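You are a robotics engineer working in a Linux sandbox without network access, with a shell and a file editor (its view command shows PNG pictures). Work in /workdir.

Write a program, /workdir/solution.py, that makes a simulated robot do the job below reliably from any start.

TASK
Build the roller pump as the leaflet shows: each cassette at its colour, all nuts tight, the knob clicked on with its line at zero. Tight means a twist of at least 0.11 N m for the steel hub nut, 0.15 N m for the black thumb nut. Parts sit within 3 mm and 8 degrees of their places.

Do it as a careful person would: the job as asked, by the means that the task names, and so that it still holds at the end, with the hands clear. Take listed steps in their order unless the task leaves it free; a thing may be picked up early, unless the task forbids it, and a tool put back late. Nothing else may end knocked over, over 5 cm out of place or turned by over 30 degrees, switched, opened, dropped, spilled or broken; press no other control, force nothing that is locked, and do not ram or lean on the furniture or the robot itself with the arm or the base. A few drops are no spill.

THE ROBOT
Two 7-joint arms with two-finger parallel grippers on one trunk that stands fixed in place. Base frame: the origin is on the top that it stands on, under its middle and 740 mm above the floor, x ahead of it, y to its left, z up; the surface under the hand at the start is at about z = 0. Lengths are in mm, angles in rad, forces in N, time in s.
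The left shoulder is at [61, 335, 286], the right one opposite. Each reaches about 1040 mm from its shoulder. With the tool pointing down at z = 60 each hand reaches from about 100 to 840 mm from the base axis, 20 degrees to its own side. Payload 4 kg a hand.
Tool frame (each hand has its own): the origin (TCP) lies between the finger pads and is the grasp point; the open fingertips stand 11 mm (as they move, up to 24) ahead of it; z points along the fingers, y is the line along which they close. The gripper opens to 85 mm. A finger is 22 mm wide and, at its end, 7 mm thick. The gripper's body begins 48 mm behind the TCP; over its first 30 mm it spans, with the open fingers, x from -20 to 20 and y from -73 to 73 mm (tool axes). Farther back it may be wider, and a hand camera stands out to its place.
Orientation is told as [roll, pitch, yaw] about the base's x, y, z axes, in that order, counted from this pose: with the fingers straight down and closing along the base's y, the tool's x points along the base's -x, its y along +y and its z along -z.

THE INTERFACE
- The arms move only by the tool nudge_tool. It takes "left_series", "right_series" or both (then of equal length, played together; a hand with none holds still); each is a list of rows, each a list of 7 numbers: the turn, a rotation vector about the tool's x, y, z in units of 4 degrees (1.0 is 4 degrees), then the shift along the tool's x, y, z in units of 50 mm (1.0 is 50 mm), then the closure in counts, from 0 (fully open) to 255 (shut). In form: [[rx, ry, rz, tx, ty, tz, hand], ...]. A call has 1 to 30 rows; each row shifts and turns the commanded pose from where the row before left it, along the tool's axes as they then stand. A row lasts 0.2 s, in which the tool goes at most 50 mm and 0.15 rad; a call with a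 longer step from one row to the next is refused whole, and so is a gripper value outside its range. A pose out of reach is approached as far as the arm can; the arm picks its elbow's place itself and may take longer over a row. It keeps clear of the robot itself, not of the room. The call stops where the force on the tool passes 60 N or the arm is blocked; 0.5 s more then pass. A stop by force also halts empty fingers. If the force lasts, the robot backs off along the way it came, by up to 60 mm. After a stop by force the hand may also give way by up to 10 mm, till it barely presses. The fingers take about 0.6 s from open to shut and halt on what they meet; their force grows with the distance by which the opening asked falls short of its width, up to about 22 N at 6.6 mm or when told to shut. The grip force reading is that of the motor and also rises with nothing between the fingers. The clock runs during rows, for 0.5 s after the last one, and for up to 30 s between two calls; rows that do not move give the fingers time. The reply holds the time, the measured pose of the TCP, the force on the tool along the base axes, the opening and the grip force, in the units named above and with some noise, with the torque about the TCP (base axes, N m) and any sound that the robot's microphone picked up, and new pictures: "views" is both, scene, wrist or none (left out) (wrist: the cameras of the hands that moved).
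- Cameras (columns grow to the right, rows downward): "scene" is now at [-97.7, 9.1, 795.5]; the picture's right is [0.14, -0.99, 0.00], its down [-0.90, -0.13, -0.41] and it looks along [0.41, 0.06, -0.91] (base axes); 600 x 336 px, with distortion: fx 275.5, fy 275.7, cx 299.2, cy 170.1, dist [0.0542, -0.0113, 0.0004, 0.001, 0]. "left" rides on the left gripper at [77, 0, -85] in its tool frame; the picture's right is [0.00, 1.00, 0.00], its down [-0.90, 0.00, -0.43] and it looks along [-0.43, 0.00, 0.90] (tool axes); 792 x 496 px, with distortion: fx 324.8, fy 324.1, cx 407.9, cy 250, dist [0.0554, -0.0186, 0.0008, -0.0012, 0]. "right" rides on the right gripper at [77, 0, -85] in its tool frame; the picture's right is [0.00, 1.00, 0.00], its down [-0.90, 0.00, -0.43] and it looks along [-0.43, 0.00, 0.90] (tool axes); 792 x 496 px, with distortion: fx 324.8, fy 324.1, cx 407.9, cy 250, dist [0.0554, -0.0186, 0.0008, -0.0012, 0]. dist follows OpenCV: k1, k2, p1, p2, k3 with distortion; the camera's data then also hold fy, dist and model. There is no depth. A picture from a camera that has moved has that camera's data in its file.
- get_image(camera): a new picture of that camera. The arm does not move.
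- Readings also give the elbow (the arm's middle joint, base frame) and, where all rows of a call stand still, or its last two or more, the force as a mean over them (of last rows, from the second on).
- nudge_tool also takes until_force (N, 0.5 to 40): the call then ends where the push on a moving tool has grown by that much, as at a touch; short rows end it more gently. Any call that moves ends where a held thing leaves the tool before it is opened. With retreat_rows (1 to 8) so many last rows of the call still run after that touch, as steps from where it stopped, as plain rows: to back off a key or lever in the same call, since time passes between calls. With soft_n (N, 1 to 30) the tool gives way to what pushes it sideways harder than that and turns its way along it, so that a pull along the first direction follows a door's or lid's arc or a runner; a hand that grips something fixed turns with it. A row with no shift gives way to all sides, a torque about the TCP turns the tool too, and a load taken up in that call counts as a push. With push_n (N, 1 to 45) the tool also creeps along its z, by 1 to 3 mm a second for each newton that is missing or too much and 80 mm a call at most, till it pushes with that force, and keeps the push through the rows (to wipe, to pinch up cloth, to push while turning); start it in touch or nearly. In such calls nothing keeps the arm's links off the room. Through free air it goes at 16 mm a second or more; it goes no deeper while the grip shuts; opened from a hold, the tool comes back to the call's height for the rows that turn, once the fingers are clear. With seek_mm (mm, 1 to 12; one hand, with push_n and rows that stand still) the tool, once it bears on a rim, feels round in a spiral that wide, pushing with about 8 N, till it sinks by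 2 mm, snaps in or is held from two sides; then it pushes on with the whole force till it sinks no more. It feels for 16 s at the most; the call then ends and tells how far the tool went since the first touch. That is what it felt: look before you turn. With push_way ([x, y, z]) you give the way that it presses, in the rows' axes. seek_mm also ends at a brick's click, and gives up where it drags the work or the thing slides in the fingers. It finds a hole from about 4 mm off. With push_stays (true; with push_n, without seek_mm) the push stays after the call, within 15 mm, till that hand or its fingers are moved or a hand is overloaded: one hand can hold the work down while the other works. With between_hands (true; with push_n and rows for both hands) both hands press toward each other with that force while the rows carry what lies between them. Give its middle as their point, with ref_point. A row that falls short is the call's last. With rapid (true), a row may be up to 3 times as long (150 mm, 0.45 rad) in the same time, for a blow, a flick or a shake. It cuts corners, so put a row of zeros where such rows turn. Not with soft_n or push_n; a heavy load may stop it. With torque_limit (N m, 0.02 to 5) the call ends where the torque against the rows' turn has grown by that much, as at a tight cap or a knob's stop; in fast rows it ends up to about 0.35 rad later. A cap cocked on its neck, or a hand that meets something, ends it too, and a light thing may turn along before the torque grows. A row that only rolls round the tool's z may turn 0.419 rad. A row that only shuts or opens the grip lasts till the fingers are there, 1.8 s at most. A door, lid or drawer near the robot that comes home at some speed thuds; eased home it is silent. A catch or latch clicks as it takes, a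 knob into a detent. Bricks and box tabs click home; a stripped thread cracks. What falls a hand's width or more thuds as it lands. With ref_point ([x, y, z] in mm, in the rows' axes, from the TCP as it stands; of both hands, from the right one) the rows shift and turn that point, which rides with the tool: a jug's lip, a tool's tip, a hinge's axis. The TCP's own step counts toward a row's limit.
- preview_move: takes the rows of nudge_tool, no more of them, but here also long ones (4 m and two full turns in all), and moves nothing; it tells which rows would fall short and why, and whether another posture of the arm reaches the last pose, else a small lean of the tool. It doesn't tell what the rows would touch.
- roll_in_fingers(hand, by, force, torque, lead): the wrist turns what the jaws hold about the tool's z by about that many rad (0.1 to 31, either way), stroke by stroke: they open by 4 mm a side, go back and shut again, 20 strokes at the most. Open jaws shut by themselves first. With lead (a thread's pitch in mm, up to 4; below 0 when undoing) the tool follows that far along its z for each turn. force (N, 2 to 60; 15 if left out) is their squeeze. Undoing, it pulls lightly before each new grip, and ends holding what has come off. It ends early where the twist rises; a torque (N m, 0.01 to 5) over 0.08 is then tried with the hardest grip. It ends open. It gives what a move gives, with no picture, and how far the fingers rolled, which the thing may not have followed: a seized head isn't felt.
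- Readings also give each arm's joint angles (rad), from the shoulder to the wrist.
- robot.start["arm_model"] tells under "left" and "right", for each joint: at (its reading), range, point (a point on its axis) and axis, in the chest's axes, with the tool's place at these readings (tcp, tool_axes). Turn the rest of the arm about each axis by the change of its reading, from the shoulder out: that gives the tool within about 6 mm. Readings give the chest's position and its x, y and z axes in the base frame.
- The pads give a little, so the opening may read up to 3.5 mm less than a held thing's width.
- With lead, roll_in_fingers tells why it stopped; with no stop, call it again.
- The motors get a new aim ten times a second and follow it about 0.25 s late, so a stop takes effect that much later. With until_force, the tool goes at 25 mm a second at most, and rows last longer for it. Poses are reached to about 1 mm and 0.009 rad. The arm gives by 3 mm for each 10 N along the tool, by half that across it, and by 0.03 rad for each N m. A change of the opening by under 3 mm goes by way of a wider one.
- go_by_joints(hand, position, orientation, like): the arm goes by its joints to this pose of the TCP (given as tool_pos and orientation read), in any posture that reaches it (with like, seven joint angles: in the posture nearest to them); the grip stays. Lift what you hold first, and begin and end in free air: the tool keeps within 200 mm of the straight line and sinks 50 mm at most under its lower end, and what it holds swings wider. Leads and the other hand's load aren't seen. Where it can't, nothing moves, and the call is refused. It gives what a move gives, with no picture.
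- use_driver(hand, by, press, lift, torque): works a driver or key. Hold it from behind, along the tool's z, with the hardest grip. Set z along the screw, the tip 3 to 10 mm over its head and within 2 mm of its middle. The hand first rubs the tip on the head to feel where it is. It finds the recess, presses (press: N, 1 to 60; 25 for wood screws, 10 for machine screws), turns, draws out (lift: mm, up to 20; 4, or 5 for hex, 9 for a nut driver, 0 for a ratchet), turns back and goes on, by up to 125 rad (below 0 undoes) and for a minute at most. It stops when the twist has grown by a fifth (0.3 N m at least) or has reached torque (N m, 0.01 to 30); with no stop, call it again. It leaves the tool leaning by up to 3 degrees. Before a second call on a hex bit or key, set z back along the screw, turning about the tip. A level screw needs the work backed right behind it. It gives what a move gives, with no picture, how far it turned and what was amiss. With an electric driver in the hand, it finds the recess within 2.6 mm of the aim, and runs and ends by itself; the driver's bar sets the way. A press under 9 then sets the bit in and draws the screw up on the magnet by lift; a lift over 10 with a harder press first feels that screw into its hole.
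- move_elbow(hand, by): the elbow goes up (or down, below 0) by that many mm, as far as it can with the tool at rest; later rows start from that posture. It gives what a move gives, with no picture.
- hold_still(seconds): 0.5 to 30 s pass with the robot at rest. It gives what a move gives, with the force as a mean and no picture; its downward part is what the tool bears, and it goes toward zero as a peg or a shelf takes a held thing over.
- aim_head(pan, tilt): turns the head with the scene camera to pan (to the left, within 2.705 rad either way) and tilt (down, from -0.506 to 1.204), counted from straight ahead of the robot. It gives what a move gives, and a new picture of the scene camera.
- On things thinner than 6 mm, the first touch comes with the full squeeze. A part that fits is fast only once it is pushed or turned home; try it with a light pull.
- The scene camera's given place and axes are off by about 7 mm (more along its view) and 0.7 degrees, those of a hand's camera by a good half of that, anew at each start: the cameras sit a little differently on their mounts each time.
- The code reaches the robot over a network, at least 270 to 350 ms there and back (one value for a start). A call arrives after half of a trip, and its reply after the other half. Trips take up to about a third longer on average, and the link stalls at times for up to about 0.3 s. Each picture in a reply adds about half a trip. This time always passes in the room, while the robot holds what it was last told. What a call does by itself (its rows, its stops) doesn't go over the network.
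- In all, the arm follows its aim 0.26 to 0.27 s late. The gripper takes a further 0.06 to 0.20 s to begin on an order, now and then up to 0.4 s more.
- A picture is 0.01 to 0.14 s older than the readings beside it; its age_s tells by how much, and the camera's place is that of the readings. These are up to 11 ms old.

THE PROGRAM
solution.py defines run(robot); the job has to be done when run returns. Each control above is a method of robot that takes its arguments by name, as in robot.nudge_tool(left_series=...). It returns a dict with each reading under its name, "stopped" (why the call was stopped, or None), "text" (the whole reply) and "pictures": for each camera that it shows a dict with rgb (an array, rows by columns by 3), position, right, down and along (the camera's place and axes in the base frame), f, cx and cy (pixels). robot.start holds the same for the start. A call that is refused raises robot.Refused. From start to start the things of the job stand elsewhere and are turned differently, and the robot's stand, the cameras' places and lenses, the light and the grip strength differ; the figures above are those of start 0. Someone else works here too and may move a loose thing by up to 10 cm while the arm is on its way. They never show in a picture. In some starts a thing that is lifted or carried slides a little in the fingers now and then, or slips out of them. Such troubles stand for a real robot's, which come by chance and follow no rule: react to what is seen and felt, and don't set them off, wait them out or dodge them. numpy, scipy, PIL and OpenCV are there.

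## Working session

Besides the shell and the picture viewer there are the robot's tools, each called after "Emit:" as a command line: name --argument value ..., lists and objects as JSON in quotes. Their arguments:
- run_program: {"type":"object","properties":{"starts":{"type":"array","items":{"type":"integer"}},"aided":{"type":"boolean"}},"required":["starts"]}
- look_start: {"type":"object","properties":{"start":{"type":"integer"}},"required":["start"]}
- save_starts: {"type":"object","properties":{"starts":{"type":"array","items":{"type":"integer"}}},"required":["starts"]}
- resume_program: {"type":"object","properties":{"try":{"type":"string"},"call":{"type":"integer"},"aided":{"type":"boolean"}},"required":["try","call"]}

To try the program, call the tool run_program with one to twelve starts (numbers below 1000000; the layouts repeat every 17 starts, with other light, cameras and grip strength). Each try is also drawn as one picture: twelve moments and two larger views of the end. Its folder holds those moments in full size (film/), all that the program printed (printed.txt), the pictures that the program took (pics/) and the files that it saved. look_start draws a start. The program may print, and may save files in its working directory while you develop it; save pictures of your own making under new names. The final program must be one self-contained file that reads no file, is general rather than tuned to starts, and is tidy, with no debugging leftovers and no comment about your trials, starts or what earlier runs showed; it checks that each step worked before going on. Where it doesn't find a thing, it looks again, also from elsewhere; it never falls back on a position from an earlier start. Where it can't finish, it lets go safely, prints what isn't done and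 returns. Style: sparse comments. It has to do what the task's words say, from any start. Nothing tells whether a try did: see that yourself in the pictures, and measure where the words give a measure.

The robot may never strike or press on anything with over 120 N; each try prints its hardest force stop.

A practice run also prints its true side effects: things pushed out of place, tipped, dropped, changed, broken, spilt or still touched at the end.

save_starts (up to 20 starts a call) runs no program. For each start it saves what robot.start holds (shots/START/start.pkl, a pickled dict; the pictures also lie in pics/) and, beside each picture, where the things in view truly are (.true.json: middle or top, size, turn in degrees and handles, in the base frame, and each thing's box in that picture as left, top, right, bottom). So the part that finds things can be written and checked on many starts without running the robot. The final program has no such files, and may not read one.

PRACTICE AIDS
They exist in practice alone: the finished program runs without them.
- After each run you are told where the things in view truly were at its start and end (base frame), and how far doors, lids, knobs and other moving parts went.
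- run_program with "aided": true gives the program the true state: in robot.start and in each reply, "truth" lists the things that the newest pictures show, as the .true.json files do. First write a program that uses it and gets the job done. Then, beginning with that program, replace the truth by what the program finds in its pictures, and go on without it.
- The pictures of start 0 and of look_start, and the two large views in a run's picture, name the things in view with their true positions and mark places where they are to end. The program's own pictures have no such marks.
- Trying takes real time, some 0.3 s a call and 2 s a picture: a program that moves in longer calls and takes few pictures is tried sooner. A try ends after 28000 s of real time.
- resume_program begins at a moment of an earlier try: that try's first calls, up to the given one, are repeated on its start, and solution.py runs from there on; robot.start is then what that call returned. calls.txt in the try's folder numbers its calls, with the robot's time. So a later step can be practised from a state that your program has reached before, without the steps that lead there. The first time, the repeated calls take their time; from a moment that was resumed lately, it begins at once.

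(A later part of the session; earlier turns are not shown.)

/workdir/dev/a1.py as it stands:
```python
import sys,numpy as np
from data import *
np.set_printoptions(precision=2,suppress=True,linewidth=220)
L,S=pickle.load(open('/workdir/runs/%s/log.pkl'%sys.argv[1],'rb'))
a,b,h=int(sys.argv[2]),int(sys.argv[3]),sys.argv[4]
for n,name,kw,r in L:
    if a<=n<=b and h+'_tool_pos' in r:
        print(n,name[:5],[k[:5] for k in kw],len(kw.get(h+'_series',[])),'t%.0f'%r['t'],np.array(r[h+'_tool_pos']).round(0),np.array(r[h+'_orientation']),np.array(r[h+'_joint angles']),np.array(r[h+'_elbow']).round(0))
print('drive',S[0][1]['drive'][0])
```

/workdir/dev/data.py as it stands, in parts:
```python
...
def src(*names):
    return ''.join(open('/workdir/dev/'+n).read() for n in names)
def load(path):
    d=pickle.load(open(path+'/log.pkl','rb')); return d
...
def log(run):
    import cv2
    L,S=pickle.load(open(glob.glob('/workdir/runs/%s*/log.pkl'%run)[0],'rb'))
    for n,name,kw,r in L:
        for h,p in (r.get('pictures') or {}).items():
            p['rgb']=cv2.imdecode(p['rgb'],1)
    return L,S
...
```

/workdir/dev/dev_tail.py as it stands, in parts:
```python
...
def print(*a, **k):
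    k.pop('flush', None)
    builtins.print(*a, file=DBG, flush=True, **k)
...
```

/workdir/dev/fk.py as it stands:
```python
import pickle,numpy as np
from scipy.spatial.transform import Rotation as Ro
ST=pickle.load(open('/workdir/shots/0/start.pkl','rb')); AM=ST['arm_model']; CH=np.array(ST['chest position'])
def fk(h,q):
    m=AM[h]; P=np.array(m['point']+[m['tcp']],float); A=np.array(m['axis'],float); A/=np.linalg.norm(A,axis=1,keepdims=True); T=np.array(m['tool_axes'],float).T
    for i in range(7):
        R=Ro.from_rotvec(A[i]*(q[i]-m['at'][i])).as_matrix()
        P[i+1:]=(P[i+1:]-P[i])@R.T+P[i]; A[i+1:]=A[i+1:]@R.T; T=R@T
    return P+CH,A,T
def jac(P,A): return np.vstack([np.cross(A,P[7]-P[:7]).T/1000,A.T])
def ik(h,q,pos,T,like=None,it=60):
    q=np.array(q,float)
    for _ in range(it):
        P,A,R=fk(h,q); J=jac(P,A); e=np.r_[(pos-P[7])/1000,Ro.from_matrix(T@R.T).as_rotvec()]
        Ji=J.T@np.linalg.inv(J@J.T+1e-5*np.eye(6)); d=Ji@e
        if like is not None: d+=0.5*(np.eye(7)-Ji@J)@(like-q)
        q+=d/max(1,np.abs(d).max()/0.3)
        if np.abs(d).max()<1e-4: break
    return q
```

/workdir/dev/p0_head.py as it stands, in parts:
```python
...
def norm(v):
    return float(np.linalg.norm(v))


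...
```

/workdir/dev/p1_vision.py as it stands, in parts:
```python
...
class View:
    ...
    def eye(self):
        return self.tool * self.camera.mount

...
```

```bash
cd /workdir/dev; cat > a2.py <<'E'
import sys,numpy as np,glob
from data import *
np.set_printoptions(precision=2,suppress=True,linewidth=220)
G={}; exec(src('p0_head.py','p1_vision.py'),G)
tool_pose=G['tool_pose']; Pose=G['Pose']; turn=G['turn']
out=[]
for d in sorted(glob.glob('/workdir/runs/01[013]_start*')):
    L,S=pickle.load(open(d+'/log.pkl','rb'))
    prev=None
    for n,name,kw,r in L:
        if name in('preview_move','get_image') or 'left_tool_pos' not in r: continue
        if prev is not None:
            for h in('left','right'):
                if h+'_series' in kw or kw.get('hand')==h:
                    out.append(dict(run=d.split('/')[-1],n=n,name=name,h=h,kw=kw,q0=np.array(prev[h+'_joint angles']),q1=np.array(r[h+'_joint angles']),
                       p0=(tool_pose(prev,h).pos,tool_pose(prev,h).axes),p1=(tool_pose(r,h).pos,tool_pose(r,h).axes),e0=np.array(prev[h+'_elbow']),e1=np.array(r[h+'_elbow']),stopped=r['stopped'],dt=r['t']-prev['t']))
        prev=r
pickle.dump(out,open('moves.pkl','wb')); print(len(out))
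E
python a2.py; cat > a3.py <<'E'
import pickle,numpy as np
np.set_printoptions(precision=2,suppress=True,linewidth=220)
M=pickle.load(open('moves.pkl','rb'))
def wrist(p,h): return p[0]-310*p[1][:,2]-[60,330*(1 if h=='left' else -1),286]
def sw(p,e,h):
    w=wrist(p,h); e=e-[60,330*(1 if h=='left' else -1),286]; u=w/np.linalg.norm(w); up=np.array([0,0,1.])-u[2]*u; up/=np.linalg.norm(up); l=np.cross(up,u)
    return np.degrees(np.arctan2(e@l,e@up))
if __name__=='__main__':
  for m in M:
    s0,s1=sw(m['p0'],m['e0'],m['h']),sw(m['p1'],m['e1'],m['h'])
    if m['name']=='nudge_tool' and abs(s1)>45 and abs(s0)<35:
        print(m['run'][1:3]+m['run'][9:],m['n'],m['h'][0],len(m['kw'][m['h']+'_series']),'w0',wrist(m['p0'],m['h']).round(0),'w1',wrist(m['p1'],m['h']).round(0),'sw %.0f %.0f'%(s0,s1),m['q0'],m['q1'],'X' if m['stopped'] else '')
E
python a3.py
```

```text
10762
10104 178 r 2 w0 [ 242. -196.  160.] w1 [ 244. -200.   70.] sw 30 53 [-3.04 -0.49 -2.    2.16 -0.6   0.85  2.13] [-3.06 -0.93 -1.85  2.25 -1.17  0.99  2.66] 
10105 163 l 14 w0 [  40. -226.  339.] w1 [249. 176. 340.] sw 3 60 [ 1.54 -0.19  0.12  2.    0.02  1.33 -1.25] [ 1.33 -0.69  1.16  1.85  0.62  1.6  -0.86] 
10105 238 l 14 w0 [  39. -226.  339.] w1 [248. 176. 340.] sw 2 56 [ 1.44 -0.18  0.04  2.    0.01  1.33 -1.23] [ 1.29 -0.65  1.19  1.86  0.59  1.56 -0.81] 
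10105 266 r 25 w0 [396. -70. 341.] w1 [ 204. -204.  337.] sw 21 52 [ 0.59  0.33  1.05  1.59 -0.28  1.4   2.93] [ 0.55  0.58  2.06  1.9  -0.51  1.54  0.82] 
10105 272 r 7 w0 [288.  48. 338.] w1 [132. 234. 341.] sw 18 45 [ 1.92  0.18  2.01  1.89 -0.17  1.33  0.31] [ 2.55  0.5   2.13  1.94 -0.41  1.49  0.72] 
10105 286 r 20 w0 [255. 210. 340.] w1 [250. 212. 340.] sw -5 -58 [ 2.71 -0.09  1.99  1.79  0.08  1.31 -1.44] [ 2.7  -0.68  1.25  1.8   0.64  1.59  0.58] 
10105 289 r 16 w0 [250. 212. 340.] w1 [ 40. 228. 339.] sw -11 88 [ 2.55 -0.15  1.74  1.8   0.15  1.32  1.25] [ 2.52  0.91  2.43  2.01 -0.57  1.85  0.13] 
10105 345 r 20 w0 [251. 211. 336.] w1 [252. 211. 338.] sw -5 -53 [ 2.7  -0.09  1.97  1.81  0.09  1.31 -1.45] [ 2.67 -0.63  1.3   1.8   0.6   1.53  0.65] 
10105 348 r 16 w0 [251. 211. 338.] w1 [ 39. 227. 339.] sw -8 88 [ 2.59 -0.12  1.82  1.8   0.12  1.31  1.29] [ 2.52  0.91  2.42  2.01 -0.57  1.85  0.12] 
10105 375 l 14 w0 [473.   4. 428.] w1 [412. -76. 335.] sw -32 -51 [ 0.52  0.49  1.    1.08 -0.41  1.77 -0.18] [ 1.07  0.65  1.59  1.56 -0.65  1.59 -1.94] 
10105 385 r 20 w0 [251. 216. 341.] w1 [255. 212. 337.] sw -7 -58 [ 2.7  -0.1   1.94  1.79  0.1   1.31 -1.48] [ 2.7  -0.69  1.26  1.8   0.65  1.59  0.58] 
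10105 388 r 16 w0 [254. 212. 337.] w1 [ 41. 227. 339.] sw -15 86 [ 2.56 -0.2   1.7   1.8   0.21  1.32  1.19] [ 2.53  0.9   2.42  2.01 -0.57  1.84  0.12] 
10105 403 l 14 w0 [  40. -226.  339.] w1 [251. 171. 340.] sw 1 51 [ 1.4  -0.18  0.01  1.99 -0.    1.33 -1.22] [ 1.26 -0.59  1.22  1.86  0.55  1.52 -0.75] 
10105 447 r 20 w0 [250. 210. 337.] w1 [253. 212. 338.] sw -4 -55 [ 2.72 -0.07  2.01  1.81  0.07  1.29 -1.42] [ 2.69 -0.66  1.28  1.8   0.62  1.56  0.61] 
10105 454 r 6 w0 [ 286. -165.  341.] w1 [  50. -276.  337.] sw -20 -71 [ 1.31 -0.26  1.6   1.79  0.27  1.35 -1.7 ] [ 0.59 -0.8   1.03  1.92  0.66  1.68 -1.04] 
10105 488 r 20 w0 [256. 215. 338.] w1 [253. 209. 341.] sw -8 -58 [ 2.73 -0.12  1.96  1.79  0.13  1.31 -1.5 ] [ 2.69 -0.68  1.25  1.79  0.64  1.58  0.59] 
10105 491 r 16 w0 [252. 211. 341.] w1 [ 39. 226. 340.] sw -11 87 [ 2.54 -0.15  1.73  1.8   0.15  1.32  1.25] [ 2.53  0.9   2.43  2.01 -0.56  1.84  0.12] 
10105 502 l 20 w0 [ 255. -208.  341.] w1 [ 250. -211.  338.] sw 6 56 [ 2.65 -0.1   1.92  1.79  0.1   1.31 -1.45] [ 2.68 -0.65  1.27  1.8   0.62  1.56  0.61] 
10105 507 l 14 w0 [  40. -227.  341.] w1 [243. 174. 338.] sw 9 79 [ 1.88 -0.21  0.38  2.    0.08  1.34 -1.34] [ 1.46 -0.89  1.02  1.87  0.73  1.77 -1.1 ] 
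10105 522 l 28 w0 [416. -73. 336.] w1 [ 133. -236.  341.] sw 22 53 [ 2.59 -0.39  2.16  1.54  0.33  1.39 -2.9 ] [ 2.82 -0.6   1.08  1.93  0.53  1.53 -0.8 ] 
10105 541 l 20 w0 [ 251. -209.  338.] w1 [ 252. -215.  339.] sw 6 64 [ 2.61 -0.1   1.87  1.81  0.1   1.31 -1.46] [ 2.75 -0.74  1.22  1.79  0.69  1.64  0.5 ] 
10105 546 l 14 w0 [  40. -226.  340.] w1 [244. 172. 339.] sw 9 79 [ 1.89 -0.21  0.4   2.    0.09  1.34 -1.35] [ 1.48 -0.89  1.01  1.87  0.74  1.78 -1.11] 
10105 553 r 20 w0 [254. 207. 336.] w1 [251. 210. 340.] sw -4 -53 [ 2.72 -0.08  2.02  1.81  0.08  1.3  -1.42] [ 2.66 -0.63  1.29  1.8   0.6   1.55  0.64] 
10105 556 r 16 w0 [251. 212. 340.] w1 [ 39. 228. 340.] sw -8 89 [ 2.58 -0.12  1.8   1.8   0.12  1.32  1.29] [ 2.52  0.91  2.43  2.01 -0.57  1.85  0.13] 
10105 593 r 20 w0 [253. 215. 337.] w1 [252. 210. 339.] sw -6 -56 [ 2.72 -0.11  1.97  1.8   0.11  1.31 -1.48] [ 2.68 -0.66  1.27  1.8   0.62  1.56  0.61] 
10105 596 r 16 w0 [252. 211. 338.] w1 [ 37. 225. 338.] sw -1 80 [ 2.88 -0.07  2.19  1.8   0.05  1.31  1.39] [ 2.62  0.84  2.4   2.02 -0.55  1.77  0.02] 
10105 607 l 20 w0 [ 255. -212.  337.] w1 [ 251. -210.  342.] sw 7 59 [ 2.68 -0.12  1.93  1.8   0.11  1.3  -1.48] [ 2.7  -0.69  1.24  1.79  0.65  1.59  0.57] 
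10105 612 l 14 w0 [  40. -228.  338.] w1 [247. 174. 341.] sw 7 79 [ 1.82 -0.2   0.34  2.    0.07  1.33 -1.33] [ 1.48 -0.89  1.02  1.85  0.74  1.78 -1.11] 
10108 345 r 10 w0 [231. 232. 248.] w1 [ 177. -180.  157.] sw 19 -52 [ 1.8   0.27  1.25  2.02 -0.29  1.06 -1.89] [ 1.24 -0.75  1.52  2.39  0.92  1.04 -1.11] 
10111 242 r 2 w0 [ 221. -189.  163.] w1 [ 219. -189.   88.] sw 26 46 [-3.06 -0.41 -2.03  2.22 -0.51  0.8   0.76] [-3.06 -0.81 -1.85  2.32 -1.09  0.91  1.35] 
10112 267 r 19 w0 [284. 184. 207.] w1 [ 322. -220.   82.] sw 15 47 [-2.06 -0.3  -2.42  2.02 -0.25  0.92  1.34] [-3.06 -0.9  -1.98  2.01 -0.54  1.44  0.72] 
10112 384 r 16 w0 [251. 212. 339.] w1 [ 38. 225. 338.] sw -19 70 [-0.38  0.24 -1.3   1.75  0.24  1.33  1.12] [-0.48 -0.75 -0.87  1.98 -0.55  1.68 -0.12] 
10112 502 l 28 w0 [409. -62. 346.] w1 [ 134. -230.  340.] sw 21 50 [ 2.54 -0.36  2.15  1.54  0.29  1.39 -2.85] [ 2.77 -0.58  1.07  1.94  0.5   1.51 -0.76] 
10112 550 r 25 w0 [394. -70. 337.] w1 [ 204. -206.  341.] sw 21 50 [ 0.59  0.32  1.04  1.6  -0.28  1.38  2.93] [ 0.56  0.56  2.05  1.89 -0.49  1.54  0.79] 
10112 555 r 7 w0 [287.  51. 339.] w1 [134. 236. 337.] sw 22 47 [ 1.86  0.24  1.99  1.89 -0.22  1.36  0.36] [ 2.5   0.53  2.11  1.94 -0.44  1.5   0.76] 
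10112 569 r 20 w0 [248. 213. 339.] w1 [256. 211. 338.] sw -4 -58 [ 2.67 -0.08  1.93  1.8   0.09  1.31 -1.46] [ 2.7  -0.69  1.27  1.79  0.65  1.58  0.59] 
10112 572 r 16 w0 [256. 211. 337.] w1 [ 38. 228. 339.] sw -12 89 [ 2.59 -0.17  1.78  1.8   0.16  1.31  1.24] [ 2.52  0.92  2.43  2.01 -0.57  1.85  0.13] 
10112 586 l 14 w0 [  38. -230.  339.] w1 [247. 177. 337.] sw 0 46 [ 1.37 -0.17 -0.02  1.99  0.    1.33 -1.22] [ 1.21 -0.55  1.25  1.87  0.51  1.49 -0.68] 
10112 599 l 27 w0 [407. -63. 346.] w1 [ 134. -235.  338.] sw 23 52 [ 2.5  -0.38  2.07  1.54  0.32  1.4  -2.89] [ 2.82 -0.61  1.09  1.94  0.53  1.52 -0.8 ] 
10112 614 r 7 w0 [285.  49. 337.] w1 [132. 235. 341.] sw 21 47 [ 1.86  0.23  2.    1.9  -0.22  1.35  0.37] [ 2.52  0.52  2.13  1.94 -0.43  1.51  0.76] 
10112 630 r 20 w0 [250. 215. 337.] w1 [255. 211. 339.] sw -6 -57 [ 2.7  -0.1   1.94  1.8   0.11  1.3  -1.48] [ 2.7  -0.68  1.26  1.79  0.64  1.58  0.59] 
10112 637 r 6 w0 [ 283. -164.  342.] w1 [  46. -276.  336.] sw -19 -72 [ 1.29 -0.25  1.58  1.8   0.26  1.35 -1.68] [ 0.58 -0.81  1.02  1.92  0.67  1.69 -1.03] 
10112 652 r 25 w0 [393. -70. 339.] w1 [ 206. -208.  339.] sw 21 53 [ 0.6   0.31  1.06  1.6  -0.28  1.39  2.93] [ 0.52  0.59  2.05  1.89 -0.52  1.56  0.82] 
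10112 655 r 8 w0 [ 205. -208.  339.] w1 [286.  53. 339.] sw 18 45 [ 0.96  0.2   2.01  1.89 -0.19  1.34  0.32] [ 1.58  0.5   2.02  1.89 -0.44  1.49  0.71] 
10112 662 l 14 w0 [472.  -1. 421.] w1 [412. -70. 340.] sw -33 -56 [ 0.56  0.5   1.05  1.11 -0.43  1.75 -0.17] [ 1.06  0.68  1.64  1.54 -0.69  1.63 -1.9 ] 
10112 672 r 20 w0 [252. 215. 339.] w1 [254. 211. 338.] sw -6 -55 [ 2.74 -0.09  2.    1.79  0.09  1.31 -1.46] [ 2.69 -0.66  1.28  1.8   0.63  1.56  0.62] 
10112 679 r 6 w0 [ 284. -169.  337.] w1 [  46. -276.  340.] sw -18 -69 [ 1.31 -0.24  1.64  1.8   0.24  1.33 -1.66] [ 0.55 -0.78  1.03  1.91  0.65  1.67 -1.  ] 
10115 205 l 12 w0 [264. 184. 264.] w1 [257. 157. 266.] sw 21 53 [ 1.37 -0.31  1.77  2.    0.34  1.11 -0.37] [ 1.4  -0.67  1.33  2.04  0.67  1.34  0.65] 
10115 212 l 28 w0 [415. -75. 338.] w1 [ 134. -233.  337.] sw 22 51 [ 2.6  -0.39  2.17  1.53  0.33  1.4  -2.9 ] [ 2.8  -0.59  1.09  1.94  0.52  1.51 -0.78] 
10115 287 l 20 w0 [ 250. -212.  334.] w1 [ 254. -214.  341.] sw 6 60 [ 2.68 -0.1   1.94  1.81  0.1   1.29 -1.48] [ 2.72 -0.7   1.25  1.78  0.66  1.61  0.57] 
10115 292 l 14 w0 [  41. -224.  339.] w1 [249. 173. 338.] sw 8 79 [ 1.86 -0.21  0.37  2.01  0.08  1.33 -1.34] [ 1.48 -0.89  1.03  1.86  0.74  1.78 -1.1 ] 
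10115 308 l 28 w0 [415. -74. 338.] w1 [ 136. -232.  339.] sw 22 52 [ 2.59 -0.39  2.16  1.53  0.32  1.4  -2.9 ] [ 2.79 -0.59  1.08  1.94  0.52  1.52 -0.78] 
10115 376 r 20 w0 [255. 212. 339.] w1 [252. 210. 340.] sw -4 -55 [ 2.76 -0.09  2.04  1.79  0.09  1.31 -1.44] [ 2.68 -0.66  1.27  1.8   0.62  1.56  0.61] 
10115 383 r 6 w0 [ 287. -164.  340.] w1 [  46. -278.  340.] sw -21 -72 [ 1.32 -0.26  1.61  1.79  0.27  1.35 -1.69] [ 0.59 -0.81  1.02  1.91  0.67  1.7  -1.04] 
10115 389 l 20 w0 [ 251. -211.  342.] w1 [ 254. -213.  335.] sw 4 58 [ 2.66 -0.08  1.93  1.79  0.09  1.32 -1.44] [ 2.71 -0.69  1.27  1.8   0.65  1.57  0.58] 
10115 392 l 16 w0 [ 254. -213.  334.] w1 [  39. -227.  339.] sw 14 -86 [ 2.58 -0.2   1.73  1.8   0.2   1.31  1.19] [ 2.54  0.9   2.42  2.01 -0.56  1.83  0.11] 
10115 425 l 20 w0 [ 250. -216.  340.] w1 [ 253. -210.  338.] sw 6 61 [ 2.68 -0.1   1.92  1.79  0.11  1.31 -1.49] [ 2.71 -0.72  1.24  1.8   0.67  1.61  0.55] 
10115 428 l 16 w0 [ 254. -211.  338.] w1 [  38. -228.  341.] sw 8 -85 [ 2.6  -0.13  1.82  1.8   0.13  1.31  1.29] [ 2.55  0.89  2.42  2.01 -0.56  1.83  0.09] 
10115 455 r 25 w0 [396. -71. 338.] w1 [ 203. -203.  339.] sw 20 51 [ 0.58  0.32  1.03  1.59 -0.28  1.39  2.93] [ 0.56  0.57  2.06  1.9  -0.5   1.54  0.8 ] 
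10115 475 r 20 w0 [254. 210. 339.] w1 [252. 213. 340.] sw -6 -55 [ 2.67 -0.1   1.94  1.8   0.09  1.31 -1.45] [ 2.69 -0.65  1.28  1.8   0.62  1.57  0.61] 
10115 482 r 6 w0 [ 285. -165.  340.] w1 [  46. -276.  340.] sw -21 -73 [ 1.31 -0.27  1.59  1.8   0.28  1.35 -1.7 ] [ 0.58 -0.81  1.01  1.91  0.67  1.7  -1.05] 
10115 488 l 20 w0 [ 250. -217.  339.] w1 [ 254. -212.  339.] sw 6 60 [ 2.7  -0.11  1.94  1.79  0.11  1.31 -1.5 ] [ 2.71 -0.7   1.25  1.79  0.66  1.6   0.57] 
10115 491 l 16 w0 [ 254. -211.  339.] w1 [  39. -226.  339.] sw 5 -80 [ 2.72 -0.09  1.99  1.79  0.09  1.31  1.35] [ 2.62  0.84  2.39  2.01 -0.55  1.78  0.02] 
1110 87 r 9 w0 [470.   1. 422.] w1 [ 346. -247.  159.] sw 17 48 [-2.92 -0.41 -2.67  1.08 -0.18  1.69  0.72] [-3.06 -0.81 -1.89  1.81 -0.84  1.17  0.93] 
1110 137 l 22 w0 [469.   4. 423.] w1 [ 404. -345.  154.] sw 25 58 [-0.4   0.46 -0.72  1.07  0.3   1.71 -0.75] [ 0.14  1.04 -1.22  1.43  0.98  1.35  1.09] 
1110 175 r 15 w0 [296. -99. 160.] w1 [ 300. -100.  100.] sw 19 46 [-2.88 -0.37 -2.31  2.17 -0.4   0.75  1.56] [-2.68 -0.79 -1.87  2.22 -1.    0.93  0.07] 
1110 198 r 15 w0 [471.  -1. 426.] w1 [ 173. -220.  164.] sw 26 53 [-2.79 -0.46 -2.4   1.05 -0.31  1.74  0.81] [-3.05 -0.74 -1.53  2.24 -0.85  1.11  1.01] 
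1113 81 l 17 w0 [464.  -2. 422.] w1 [ 180. -647.  162.] sw -24 -52 [ 0.48  0.42  0.83  1.13 -0.31  1.7  -0.26] [ 1.58  1.14  1.02  0.73 -0.89  1.56 -0.45] 
112 101 r 16 w0 [469.  -2. 422.] w1 [322. -36. 161.] sw 35 50 [-2.69 -0.5  -2.17  1.07 -0.42  1.76  0.9 ] [-2.36 -0.75 -1.67  2.13 -0.85  1.11 -0.52] 
131 167 l 11 w0 [ 285. -257.  156.] w1 [ 394.   64. -146.] sw 9 68 [ 0.48  0.44 -0.33  1.97  0.2   0.76  0.64] [-0.83  1.58 -1.03  1.92 -0.05  0.7   2.09] 
131 190 l 27 w0 [ 323. -132.  151.] w1 [417. 194. -95.] sw -5 49 [ 0.61  0.36  0.29  2.1  -0.41  0.68 -1.59] [-0.95  1.31 -0.84  1.76 -0.43  0.93  2.31] 
131 218 l 23 w0 [332.   6. 158.] w1 [159. 192.  46.] sw -2 57 [ 0.11  0.32  0.17  2.13 -0.08  0.69 -0.23] [-1.67  1.04 -1.24  2.47 -1.13  0.18  2.6 ] X
131 236 l 12 w0 [ 200. -243.  159.] w1 [492.  31. -98.] sw 5 47 [ 0.7   0.29 -0.22  2.17  0.1   0.68  0.8 ] [-0.54  1.32 -0.82  1.64 -0.36  1.16  2.3 ] 
1310 145 r 22 w0 [ 163. -232.  157.] w1 [ 243.   71. -102.] sw 10 61 [-0.39  0.26  0.69  2.29 -0.28  0.67  0.24] [ 1.02  1.47  0.99  2.46  0.13  0.38 -2.22] 
1312 44 l 16 w0 [ 466. -111.  150.] w1 [466. 164. -48.] sw 4 50 [ 0.18  0.6  -0.07  1.66  0.06  0.88  0.06] [-0.85  1.25 -0.91  1.66 -0.2   0.82  1.69] X
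1312 107 l 15 w0 [ 359. -232.  157.] w1 [364.  30. -48.] sw 8 65 [ 0.41  0.51 -0.23  1.83  0.16  0.82 -0.19] [-0.79  1.36 -1.12  2.11  0.17  0.26  1.3 ] X
1312 151 l 22 w0 [ 416. -165.  137.] w1 [445. 159. -29.] sw 4 45 [ 0.31  0.56 -0.1   1.79 -0.23  1.   -0.78] [-0.86  1.16 -0.86  1.75 -0.17  1.04  1.68] X
1313 45 r 27 w0 [136. 500. 160.] w1 [ 262. -286. -124.] sw -11 -49 [ 1.14  0.68 -0.27  1.49  0.21  1.   -0.95] [-1.39  1.36 -0.81  1.98 -0.36  0.85  2.43] 
1314 89 l 15 w0 [ 418. -127.  155.] w1 [ 202. -344. -133.] sw -6 -66 [ 0.46  0.51  0.24  1.81 -0.16  0.84  0.12] [ 1.75  1.52  1.08  1.98  0.2   0.55 -2.11] 
1314 117 l 13 w0 [613.  72. 140.] w1 [ 245. -267.  -83.] sw -19 -77 [ 0.08  0.92  0.45  1.09 -0.63  1.41 -0.86] [ 1.63  1.55  1.28  2.15 -0.47  0.19 -1.31] 
1314 158 l 20 w0 [ 312. -262.  159.] w1 [ 342.   37. -142.] sw -5 60 [ 0.87  0.45  0.24  1.91 -0.14  0.8  -0.56] [-0.76  1.51 -0.9   2.1  -0.38  0.55  2.43] 
1314 181 r 17 w0 [337. -65. 156.] w1 [ 342.  233. -111.] sw 0 48 [-0.14  0.34  0.07  2.1  -0.04  0.7  -0.03] [ 1.18  1.3   0.86  1.95  0.34  0.94 -2.34] 
1316 168 l 11 w0 [ 382. -176.  157.] w1 [ 175. -370.  -97.] sw -11 -58 [ 0.73  0.5   0.43  1.87 -0.27  0.83 -1.26] [ 1.79  1.37  1.03  1.98  0.37  0.69 -2.22] 
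1316 193 l 15 w0 [ 203. -507.   82.] w1 [331. -79.   8.] sw 8 47 [ 1.1   0.83 -0.15  1.46  0.14  1.49 -0.01] [-0.42  1.04 -0.99  2.2  -0.11  0.61  2.03] 
1316 215 l 12 w0 [  75. -445.  162.] w1 [ 265. -142.  -93.] sw -11 77 [ 1.66  0.54  0.38  1.76 -0.24  0.89  0.37] [-0.3   1.63 -1.17  2.28 -0.37  0.07  2.27] 
1316 248 l 30 w0 [ 190. -410.   76.] w1 [366. -35.  40.] sw -2 47 [ 1.2   0.68  0.1   1.83 -1.14  0.7  -1.06] [-0.58  0.98 -1.04  2.1  -0.95  0.41  1.55] X
132 44 l 17 w0 [ 154. -249.  158.] w1 [294. -29.   1.] sw 3 46 [ 0.94  0.25 -0.09  2.24  0.03  0.64 -0.  ] [-0.56  1.03 -0.96  2.34 -0.36  0.43  1.79] X
134 42 l 13 w0 [ 173. -327.  156.] w1 [ 306. -117.  -91.] sw 7 66 [ 0.89  0.41 -0.26  2.01  0.15  0.74  0.34] [-0.36  1.48 -1.06  2.2  -0.16  0.51  2.13] 
137 63 l 29 w0 [ 222. -530.  165.] w1 [ 360. -184. -151.] sw -6 -47 [ 1.27  0.77  0.19  1.26 -0.15  1.12 -1.45] [ 1.02  1.37  0.79  1.94  0.45  0.82 -2.48] 
138 44 r 17 w0 [281. -51. 157.] w1 [210. 248. -98.] sw 2 66 [ 0.03  0.24  0.26  2.27 -0.1   0.64  0.04] [ 1.63  1.46  1.1   2.25 -0.02  0.65 -1.99] 
138 104 r 18 w0 [ 67. 276. 153.] w1 [ 241.  157. -122.] sw 0 56 [ 1.41  0.24  0.1   2.28 -0.04  0.62 -1.25] [ 1.26  1.44  0.91  2.33  0.22  0.52 -2.35] 
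138 148 l 13 w0 [568. 182. 129.] w1 [ 270. -212.  -37.] sw -11 -63 [-0.17  0.86  0.28  1.21 -0.6   1.43 -0.76] [ 1.43  1.3   1.2   2.23 -0.28  0.07 -1.31] 
138 170 l 15 w0 [ 301. -178.   75.] w1 [396. 230.  65.] sw 13 56 [ 0.26  0.58 -0.38  2.15  1.32  0.85  0.65] [-1.17  1.09 -1.15  1.78  0.28  0.7   1.52] X
138 193 l 16 w0 [ 300. -154.   75.] w1 [424. 258.  56.] sw 7 57 [ 0.31  0.55 -0.21  2.19  1.38  0.71  0.68] [-1.14  1.14 -1.14  1.65  0.2   0.87  1.62] X
138 217 l 16 w0 [ 296. -150.   79.] w1 [425. 261.  52.] sw 6 55 [ 0.33  0.52 -0.18  2.21  1.4   0.68  0.7 ] [-1.13  1.13 -1.1   1.64  0.15  0.87  1.7 ] X
138 241 l 12 w0 [602. 108. 137.] w1 [ 241. -184.  -65.] sw 3 -74 [-0.19  0.89 -0.02  1.11 -0.13  1.42 -0.47] [ 1.47  1.49  1.26  2.34  0.07 -0.2  -1.74] 
138 250 l 15 w0 [470.   5. 171.] w1 [471.   1. 171.] sw -22 -47 [ 0.43  0.62  0.69  1.69 -0.46  1.    0.42] [ 0.69  0.83  1.23  1.69 -0.83  1.23 -1.36] 
139 44 r 16 w0 [ 261. -199.  157.] w1 [   3. -347. -148.] sw 1 -63 [-0.6   0.31  0.07  2.15 -0.04  0.68  0.17] [-2.24  1.55 -0.94  2.08 -0.08  0.64  2.21] 
139 57 r 26 w0 [ 258. -199.  135.] w1 [ -99. -404. -139.] sw -1 -77 [-0.63  0.36  0.04  2.18 -0.02  0.6  -1.41] [-2.52  1.67 -1.16  1.87  0.39  1.04  1.8 ] 
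139 230 r 8 w0 [ 448. -191.  105.] w1 [ 615. -217.  198.] sw -25 -52 [-0.77  0.78 -0.6   1.66 -3.05 -0.73  1.31] [-0.61  1.1  -0.99  0.76 -2.61 -1.74  2.07] 
```

```bash
cd /workdir/dev; cat > a4.py <<'E'
import pickle,numpy as np
from a3 import *
from fk import *
import fk as F
for m in M:
    if m['stopped'] and 'blocked' in m['stopped'] and m['run'].startswith('013'):
        S=pickle.load(open('/workdir/shots/%d/start.pkl'%(int(m['run'][9:])%17),'rb'))
        P,A,T=fk(m['h'],m['q1'])
        print(m['run'],m['n'],m['h'][0],m['e1'].round(0),'wrist',P[5].round(0),'tcp',m['p1'][0].round(0),m['stopped'][40:90])
import json,glob
for i in range(17):
    T=json.load(open(glob.glob('/workdir/shots/%d/pics/*scene.true.json'%i)[0]))
    T=T['things'] if isinstance(T,dict) else T
    print(i,[t['centre'][:2] for t in T if t['name']=='pump drive'],[t['centre'][:2] for t in T if t['name']=='leaflet'],'ymax',max(t['centre'][1] for t in T),'ymin',min(t['centre'][1] for t in T))
E
python a4.py | awk '!/start13/ || c++<4' | awk '!/start12/ || d++<6'
```

```text
013_start1 218 l [ 13. 684. 504.] wrist [218. 523. 331.] tcp [417. 326. 196.] as blocked (upper arm on something outside); the c
013_start1 219 l [ 15. 685. 507.] wrist [217. 524. 328.] tcp [417. 326. 199.] s blocked (upper arm on something outside); the co
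013_start12 44 l [316. 637. 424.] wrist [526. 493. 238.] tcp [526. 224.  86.] as blocked (upper arm on something outside); the c
013_start12 87 l [153. 632. 561.] wrist [279. 466. 327.] tcp [338. 254. 110.] as blocked (upper arm on something outside); the c
013_start12 107 l [339. 628. 376.] wrist [423. 360. 238.] tcp [424.  89.  88.] as blocked (upper arm on something outside); the c
013_start12 151 l [305. 626. 460.] wrist [504. 488. 257.] tcp [425. 227. 111.] as blocked (upper arm on something outside); the c
013_start12 165 l [237. 619. 536.] wrist [424. 502. 311.] tcp [426. 285.  91.] as blocked (upper arm on something outside); the c
013_start12 170 l [203. 624. 553.] wrist [424. 546. 345.] tcp [425. 320. 132.] s blocked (upper arm on something outside); the co
013_start13 96 r [ 391. -441.  521.] wrist [ 633. -480.  324.] tcp [ 457. -351.  104.] as blocked (hand on something outside); the comman
013_start13 99 r [ 391. -441.  521.] wrist [ 632. -480.  325.] tcp [ 454. -351.  107.] as blocked (hand on something outside); the comman
013_start13 101 r [ 391. -441.  521.] wrist [ 632. -480.  324.] tcp [ 455. -351.  105.] as blocked (hand on something outside); the comman
013_start13 104 r [ 391. -439.  521.] wrist [ 633. -480.  325.] tcp [ 452. -351.  110.] as blocked (hand on something outside); the comman
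013_start14 139 l [242. 623. 524.] wrist [352. 507. 253.] tcp [351. 226. 125.] as blocked (upper arm on something outside); the c
013_start16 98 l [207. 526. 629.] wrist [299. 364. 377.] tcp [348. 184. 130.] s blocked (upper arm on something outside); the co
013_start16 248 l [349. 527. 523.] wrist [426. 295. 326.] tcp [418.  14. 195.] as blocked (upper arm on something outside); the c
013_start16 270 l [378. 520. 480.] wrist [549. 389. 250.] tcp [528. 107. 123.] as blocked (upper arm on something outside); the c
013_start16 293 l [400. 534. 422.] wrist [599. 383. 231.] tcp [532. 100. 124.] as blocked (upper arm on something outside); the c
013_start16 295 l [394. 534. 437.] wrist [597. 382. 253.] tcp [530. 100. 148.] s blocked (upper arm on something outside); the co
013_start16 316 l [358. 526. 515.] wrist [491. 384. 264.] tcp [520. 114. 117.] as blocked (upper arm on something outside); the c
013_start16 338 l [388. 522. 463.] wrist [581. 410. 243.] tcp [529. 128. 126.] as blocked (upper arm on something outside); the c
013_start2 44 l [360. 529. 504.] wrist [353. 301. 287.] tcp [224.  77. 116.] as blocked (upper arm on something outside); the c
013_start8 170 l [198. 677. 482.] wrist [456. 560. 351.] tcp [536. 361. 127.] as blocked (upper arm on something outside); the c
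013_start8 193 l [212. 678. 463.] wrist [484. 588. 342.] tcp [544. 369. 132.] as blocked (upper arm on something outside); the c
013_start8 217 l [212. 676. 469.] wrist [485. 590. 338.] tcp [542. 371. 127.] as blocked (upper arm on something outside); the c
0 [[323.0, 0.0]] [[566.0, -59.0]] ymax 426.0 ymin -360.0
1 [[273.0, -50.0]] [[535.0, -101.0]] ymax 336.0 ymin -436.0
2 [[323.0, -200.0]] [[573.0, -330.0]] ymax 127.0 ymin -515.0
3 [[323.0, 0.0]] [[599.0, -48.0]] ymax 409.0 ymin -374.0
4 [[273.0, -150.0]] [[536.0, -110.0]] ymax 264.0 ymin -426.0
5 [[323.0, 0.0]] [[579.0, -91.0]] ymax 393.0 ymin -412.0
6 [[273.0, -150.0]] [[505.0, -212.0]] ymax 285.0 ymin -511.0
7 [[323.0, 0.0]] [[547.0, 103.0]] ymax 353.0 ymin -304.0
8 [[273.0, -50.0]] [[520.0, -77.0]] ymax 277.0 ymin -380.0
9 [[323.0, -200.0]] [[564.0, -190.0]] ymax 175.0 ymin -529.0
10 [[323.0, -200.0]] [[593.0, -167.0]] ymax 248.0 ymin -581.0
11 [[323.0, -50.0]] [[560.0, -71.0]] ymax 301.0 ymin -397.0
12 [[323.0, -100.0]] [[602.0, -78.0]] ymax 303.0 ymin -473.0
13 [[223.0, 0.0]] [[454.0, -39.0]] ymax 313.0 ymin -332.0
14 [[323.0, -100.0]] [[550.0, -141.0]] ymax 231.0 ymin -394.0
15 [[273.0, 0.0]] [[531.0, 5.0]] ymax 410.0 ymin -366.0
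16 [[323.0, -200.0]] [[556.0, -222.0]] ymax 151.0 ymin -550.0
```

```bash
cd /workdir/dev; cat > a5.py <<'E'
import pickle,numpy as np,sys
from a3 import *
from fk import *
rng=np.random.default_rng(0)
C=[m for m in M if m['name']=='nudge_tool' and not m['stopped'] and len(m['kw'])==1 and len(m['kw'][m['h']+'_series'])>=8 and np.abs(m['q1']).max()<2.9 and np.abs(m['q0']).max()<2.9 and m['run'].startswith('013')]
print(len(C))
C=[C[i] for i in rng.permutation(len(C))[:60]]
def sim(m,W=np.ones(7),k=0,home=None,sub=2):
    h=m['h']; q=m['q0'].copy(); P,A,T=fk(h,q); pos=P[7]
    for r in m['kw'][h+'_series']:
        for _ in range(sub):
            pos=pos+T@np.array(r[3:6])*50/sub if _==0 else pos+d; d=(T@np.array(r[3:6])*50/sub) if _==0 else d
            T=T@Ro.from_rotvec(np.radians(4)*np.array(r[:3])/sub).as_matrix()
            P,A,R=fk(h,q); J=jac(P,A); e=np.r_[(pos-P[7])/1000,Ro.from_matrix(T@R.T).as_rotvec()]
            Ji=(J/W).T@np.linalg.inv((J/W)@J.T+1e-5*np.eye(6)); q=q+Ji@e
            if k: q=q+k*(np.eye(7)-Ji@J)@(home-q)
    return q
if __name__=='__main__':
  for m in C[:25]:
    q=sim(m); e=fk(m['h'],q)[0][3]
    print(m['h'][0],len(m['kw'][m['h']+'_series']),m['q0'],m['q1'],q-m['q1'],'sw %.0f %.0f pred %.0f'%(sw(m['p0'],m['e0'],m['h']),sw(m['p1'],m['e1'],m['h']),sw(m['p1'],e,m['h'])))
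E
python a5.py
```

```text
577
l 12 [ 0.51  0.32 -0.01  1.66  0.01  1.16 -0.01] [ 0.31  0.3  -0.33  1.71  0.11  1.15  1.42] [ 0.01 -0.01  0.02  0.   -0.01 -0.    0.01] sw 1 7 pred 7
r 17 [-0.14  0.34  0.07  2.1  -0.04  0.7  -0.03] [ 1.18  1.3   0.86  1.95  0.34  0.94 -2.34] [-0.   -0.01 -0.01  0.01  0.01 -0.   -0.02] sw 0 48 pred 47
l 19 [ 1.2   0.28  0.53  2.17 -0.39  0.82 -0.93] [1.16 0.36 0.   2.1  0.17 0.79 0.81] [ 0.   -0.   -0.    0.    0.01 -0.   -0.01] sw -8 1 pred 1
r 30 [ 0.51  0.53 -0.26  1.82  0.18  0.82  1.76] [ 0.5   0.37  0.86  2.18 -0.41  0.76 -0.71] [ 0.   -0.01 -0.01  0.01  0.01 -0.01 -0.02] sw -9 17 pred 17
l 14 [-1.15  1.03 -1.16  1.61  0.1   0.97  1.66] [ 0.18  0.54 -0.17  2.15  1.47  0.6   0.83] [ 0.01 -0.    0.02  0.    0.01 -0.01 -0.01] sw 54 6 pred 6
r 17 [-1.65  1.01 -0.23  1.83 -0.74  1.44  2.78] [-0.59  0.2   0.21  1.84 -0.05  1.11  0.06] [ 0.   -0.    0.    0.    0.   -0.   -0.01] sw -12 2 pred 2
l 10 [ 0.32  0.25  0.13  1.53 -0.04  1.36 -1.24] [ 0.44  0.27  0.36  1.53 -0.1   1.35 -2.51] [-0. -0. -0. -0. -0.  0.  0.] sw -1 -6 pred -6
l 15 [ 0.46  0.51  0.24  1.81 -0.16  0.84  0.12] [ 1.75  1.52  1.08  1.98  0.2   0.55 -2.11] [ 0.07  0.13  0.14  0.01 -0.36 -0.    0.34] sw -6 -66 pred -78
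r 12 [-0.12  0.28  0.49  2.25 -0.35  0.84 -0.39] [-0.2   0.77  0.44  1.46 -0.48  1.19 -0.46] [-0.01 -0.   -0.    0.01  0.   -0.   -0.  ] sw 7 16 pred 16
l 18 [ 0.84  0.3  -0.31  2.18  0.14  0.68  0.37] [ 0.18  0.38  0.31  1.1  -0.12  1.68 -0.42] [ 0.02  0.    0.03 -0.01 -0.01  0.    0.  ] sw 7 -7 pred -8
l 12 [-0.19  0.89 -0.02  1.11 -0.13  1.42 -0.47] [ 1.47  1.49  1.26  2.34  0.07 -0.2  -1.74] [-0.   -0.01 -0.    0.01 -0.04 -0.01  0.04] sw 3 -74 pred -73
l 12 [ 0.23  0.56  0.36  1.68 -0.23  0.94 -1.88] [ 0.03  0.39  0.06  1.07 -0.02  1.68 -0.51] [-0.01 -0.   -0.01  0.01  0.   -0.01  0.  ] sw -11 0 pred 1
l 12 [ 0.3   0.53  0.1   1.85 -0.07  0.76 -0.17] [ 0.01  0.56 -0.34  1.85  0.26  0.77  1.09] [ 0.    0.    0.01 -0.   -0.   -0.    0.01] sw -2 12 pred 12
l 11 [ 0.48  0.44 -0.33  1.97  0.2   0.76  0.64] [-0.83  1.58 -1.03  1.92 -0.05  0.7   2.09] [-0.    0.01 -0.01  0.    0.02 -0.01 -0.02] sw 9 68 pred 69
r 13 [ 1.76  1.05 -0.17  1.45  1.35  1.52 -2.55] [ 0.18  0.58 -0.73  1.54  0.11  1.37 -0.9 ] [-0.01  0.   -0.01  0.    0.01  0.   -0.01] sw -10 -25 pred -25
l 15 [ 1.1   0.83 -0.15  1.46  0.14  1.49 -0.01] [-0.42  1.04 -0.99  2.2  -0.11  0.61  2.03] [ 0.   -0.01  0.   -0.01 -0.01  0.02  0.  ] sw 8 47 pred 46
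l 11 [ 0.1   0.94 -0.    1.17 -0.51  1.44 -0.8 ] [ 0.4   0.7  -0.1   1.52  0.08  0.93  0.  ] [ 0. -0.  0.  0.  0. -0. -0.] sw 2 5 pred 5
l 12 [ 1.02  0.43 -0.03  1.86  0.02  0.85 -0.33] [ 1.27  0.35  0.38  2.03 -0.17  0.8  -1.62] [-0.01 -0.   -0.02 -0.    0.    0.01 -0.  ] sw 2 -7 pred -7
r 12 [ 0.86  0.48 -0.18  1.96  0.13  0.71 -0.08] [ 1.17  0.48  0.24  1.98 -0.17  0.7  -1.35] [ 0.    0.    0.01 -0.   -0.    0.01  0.  ] sw -6 6 pred 6
r 8 [ 0.37  0.58  0.38  1.71 -0.26  0.9   1.17] [ 0.54  0.63  0.65  1.71 -0.45  0.96  0.29] [ 0.01  0.    0.    0.    0.   -0.01  0.  ] sw 11 21 pred 21
l 14 [ 0.36  0.39  0.59  1.12 -0.22  1.68 -0.35] [ 0.86  0.36  0.98  1.53 -0.3   1.41 -2.3 ] [ 0.01  0.    0.01  0.   -0.01 -0.    0.  ] sw -15 -21 pred -22
r 24 [-0.43  0.24 -0.33  1.56  0.09  1.35  2.54] [-0.61  0.03  0.18  1.81 -0.01  1.31  0.01] [-0.02  0.   -0.02 -0.01  0.    0.   -0.  ] sw -7 -1 pred -1
r 17 [ 0.55  0.53 -0.61  1.81  0.37  0.92  1.48] [-0.03  0.38 -0.04  1.08  0.02  1.68  0.51] [ 0.01  0.    0.01  0.   -0.   -0.    0.  ] sw -19 -3 pred -3
l 8 [ 0.31  0.93  0.02  1.13 -0.28  1.34 -0.72] [ 0.    0.73 -0.01  1.72 -0.81  0.93 -0.93] [-0. -0.  0. -0.  0.  0. -0.] sw 1 1 pred 2
l 12 [ 1.19  0.57  0.29  1.63 -0.19  0.97 -0.14] [ 1.45  0.54  0.74  1.82 -0.44  0.95 -1.41] [-0.02 -0.   -0.02 -0.01  0.01  0.01 -0.01] sw -7 -21 pred -20
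```

```bash
cd /workdir/runs; sed -n '25,50p' 013_start13/dbg.txt | cut -c1-260; ls 013_start13/film; cd ../dev; python a1.py 013_start13 90 97 right
```

```text
[78 206] inspected roller 1 [ 426.15 -349.31   -0.  ] -33.78 0.46 True
[78 206]    truth ([426.0, -349.0, 7.0], 90)
[79 206] pick roller 1 [ 426.15 -349.31   -0.  ] right 19.34 14.70 [10.01 14.96] 203.94
[81 215] sight [-0.21 -0.32 -0.  ] -1.88 0.46 0.04
[83 218] close [-0.16 -1.05 -0.  ] -0.52 0.04
Trying again: the roller is not where it was
[83 218]   at right [ 439.8 -360.4   46.7] [10.58 14.55] 27.70 [ 0.15  0.04 -0.05]
[90 232] suspect roller [ 387.3  -299.01   -0.  ]
[94 240] inspected roller 1 [ 387.22 -298.32   -0.  ] -36.14 0.59 True
[94 240]    truth ([387.0, -298.0, 7.0], 90)
[95 240] pick roller 1 [ 387.22 -298.32   -0.  ] right 7.21 14.70 [26.54 36.34] 204.51
   <96 nudge_tool> the right wrist leant on something, up to 25 N | stops so far: 1 | stopped in row 5 (right hand): the arm was blocked (hand on something outside); the commanded pose is now the measured one
Trying again: the right hand was stopped: stopped in row 5 (right hand): the arm was blocked (hand on something outside); the commanded pose is now the measured one
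[96 244]   at right [ 457.  -351.1  103.9] [26.43 36.04] 27.90 [-0.3  0.   1.2]
   <97 nudge_tool> the right wrist leant on something, up to 6 N | stops so far: 1
   <98 nudge_tool> the right wrist leant on something, up to 6 N | stops so far: 1
   <99 nudge_tool> the right wrist leant on something, up to 49 N | hardest press of base, trunk or arm so far: 48 N | stops so far: 2 | stopped in row 2 (right hand): the arm was blocked (hand on something outside); the commanded pose is now the measured one
[100 248] pick roller 1 [ 387.22 -298.32   -0.  ] right 7.21 14.70 [26.54 36.34] 204.51
   <101 nudge_tool> the right wrist leant on something, up to 64 N | hardest press of base, trunk or arm so far: 64 N | stops so far: 3 | stopped in row 1 (right hand): the arm was blocked (hand on something outside); the commanded pose is now the measured one
Trying again: the right hand was stopped: stopped in row 1 (right hand): the arm was blocked (hand on something outside); the commanded pose is now the measured one
[101 250]   at right [ 455.3 -351.2  105.4] [26.49 36.49] 43.00 [-0.7 -0.5 -0.8]
   <102 nudge_tool> the right wrist leant on something, up to 4 N | hardest press of base, trunk or arm so far: 64 N | stops so far: 3
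   <103 nudge_tool> hardest press of base, trunk or arm so far: 64 N | stops so far: 3
   <104 nudge_tool> the right wrist leant on something, up to 53 N | hardest press of base, trunk or arm so far: 64 N | stops so far: 4 | stopped in row 2 (right hand): the arm was blocked (hand on something outside); the commanded pose is now the measured one
[105 254] pick roller 1 [ 387.22 -298.32   -0.  ] right 7.21 14.70 [26.54 36.34] 204.51
   <106 nudge_tool> the right wrist leant on something, up to 61 N | hardest press of base, trunk or arm so far: 64 N | stops so far: 5 | stopped in row 1 (right hand): the arm was blocked (hand on something outside); the commanded pose is now the measured one
00_0s.png
01_22s.png
02_40s.png
03_55s.png
04_76s.png
05_111s.png
06_133s.png
07_159s.png
08_192s.png
09_217s.png
10_258s.png
11_288s.png
90 nudge ['right', 'views'] 1 t232 [ 451. -390.  251.] [ 0.   -0.01  1.47] [ 0.16  0.27  0.41  1.75 -0.12  1.15 -1.39] [ 176. -317.  692.]
91 nudge ['right'] 5 t235 [ 386. -300.  108.] [0.   0.01 1.05] [ 0.4   0.38  0.39  2.19 -0.24  0.62 -1.93] [ 210. -274.  674.]
92 nudge ['right', 'views'] 1 t236 [ 387. -300.  108.] [0.   0.   1.05] [ 0.4   0.38  0.39  2.19 -0.24  0.62 -1.92] [ 208. -273.  675.]
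93 nudge ['right'] 9 t239 [ 406. -331.  103.] [-0.   -0.35  2.1 ] [-0.24  0.55 -0.01  1.94 -0.31  0.92 -0.59] [ 268. -388.  646.]
94 nudge ['right', 'views'] 1 t240 [ 406. -331.  104.] [-0.   -0.35  2.09] [-0.24  0.55 -0.01  1.95 -0.31  0.92 -0.59] [ 268. -388.  646.]
96 nudge ['right'] 5 t244 [ 457. -351.  104.] [ 0.01 -0.78  2.5 ] [-0.31  0.98 -0.1   1.28 -0.2   1.62 -0.35] [ 391. -441.  521.]
97 nudge ['right'] 2 t245 [ 457. -351.  104.] [ 0.01 -0.78  2.5 ] [-0.31  0.98 -0.1   1.28 -0.2   1.62 -0.35] [ 391. -441.  521.]
drive [239.86  -0.05  60.2 ]
```

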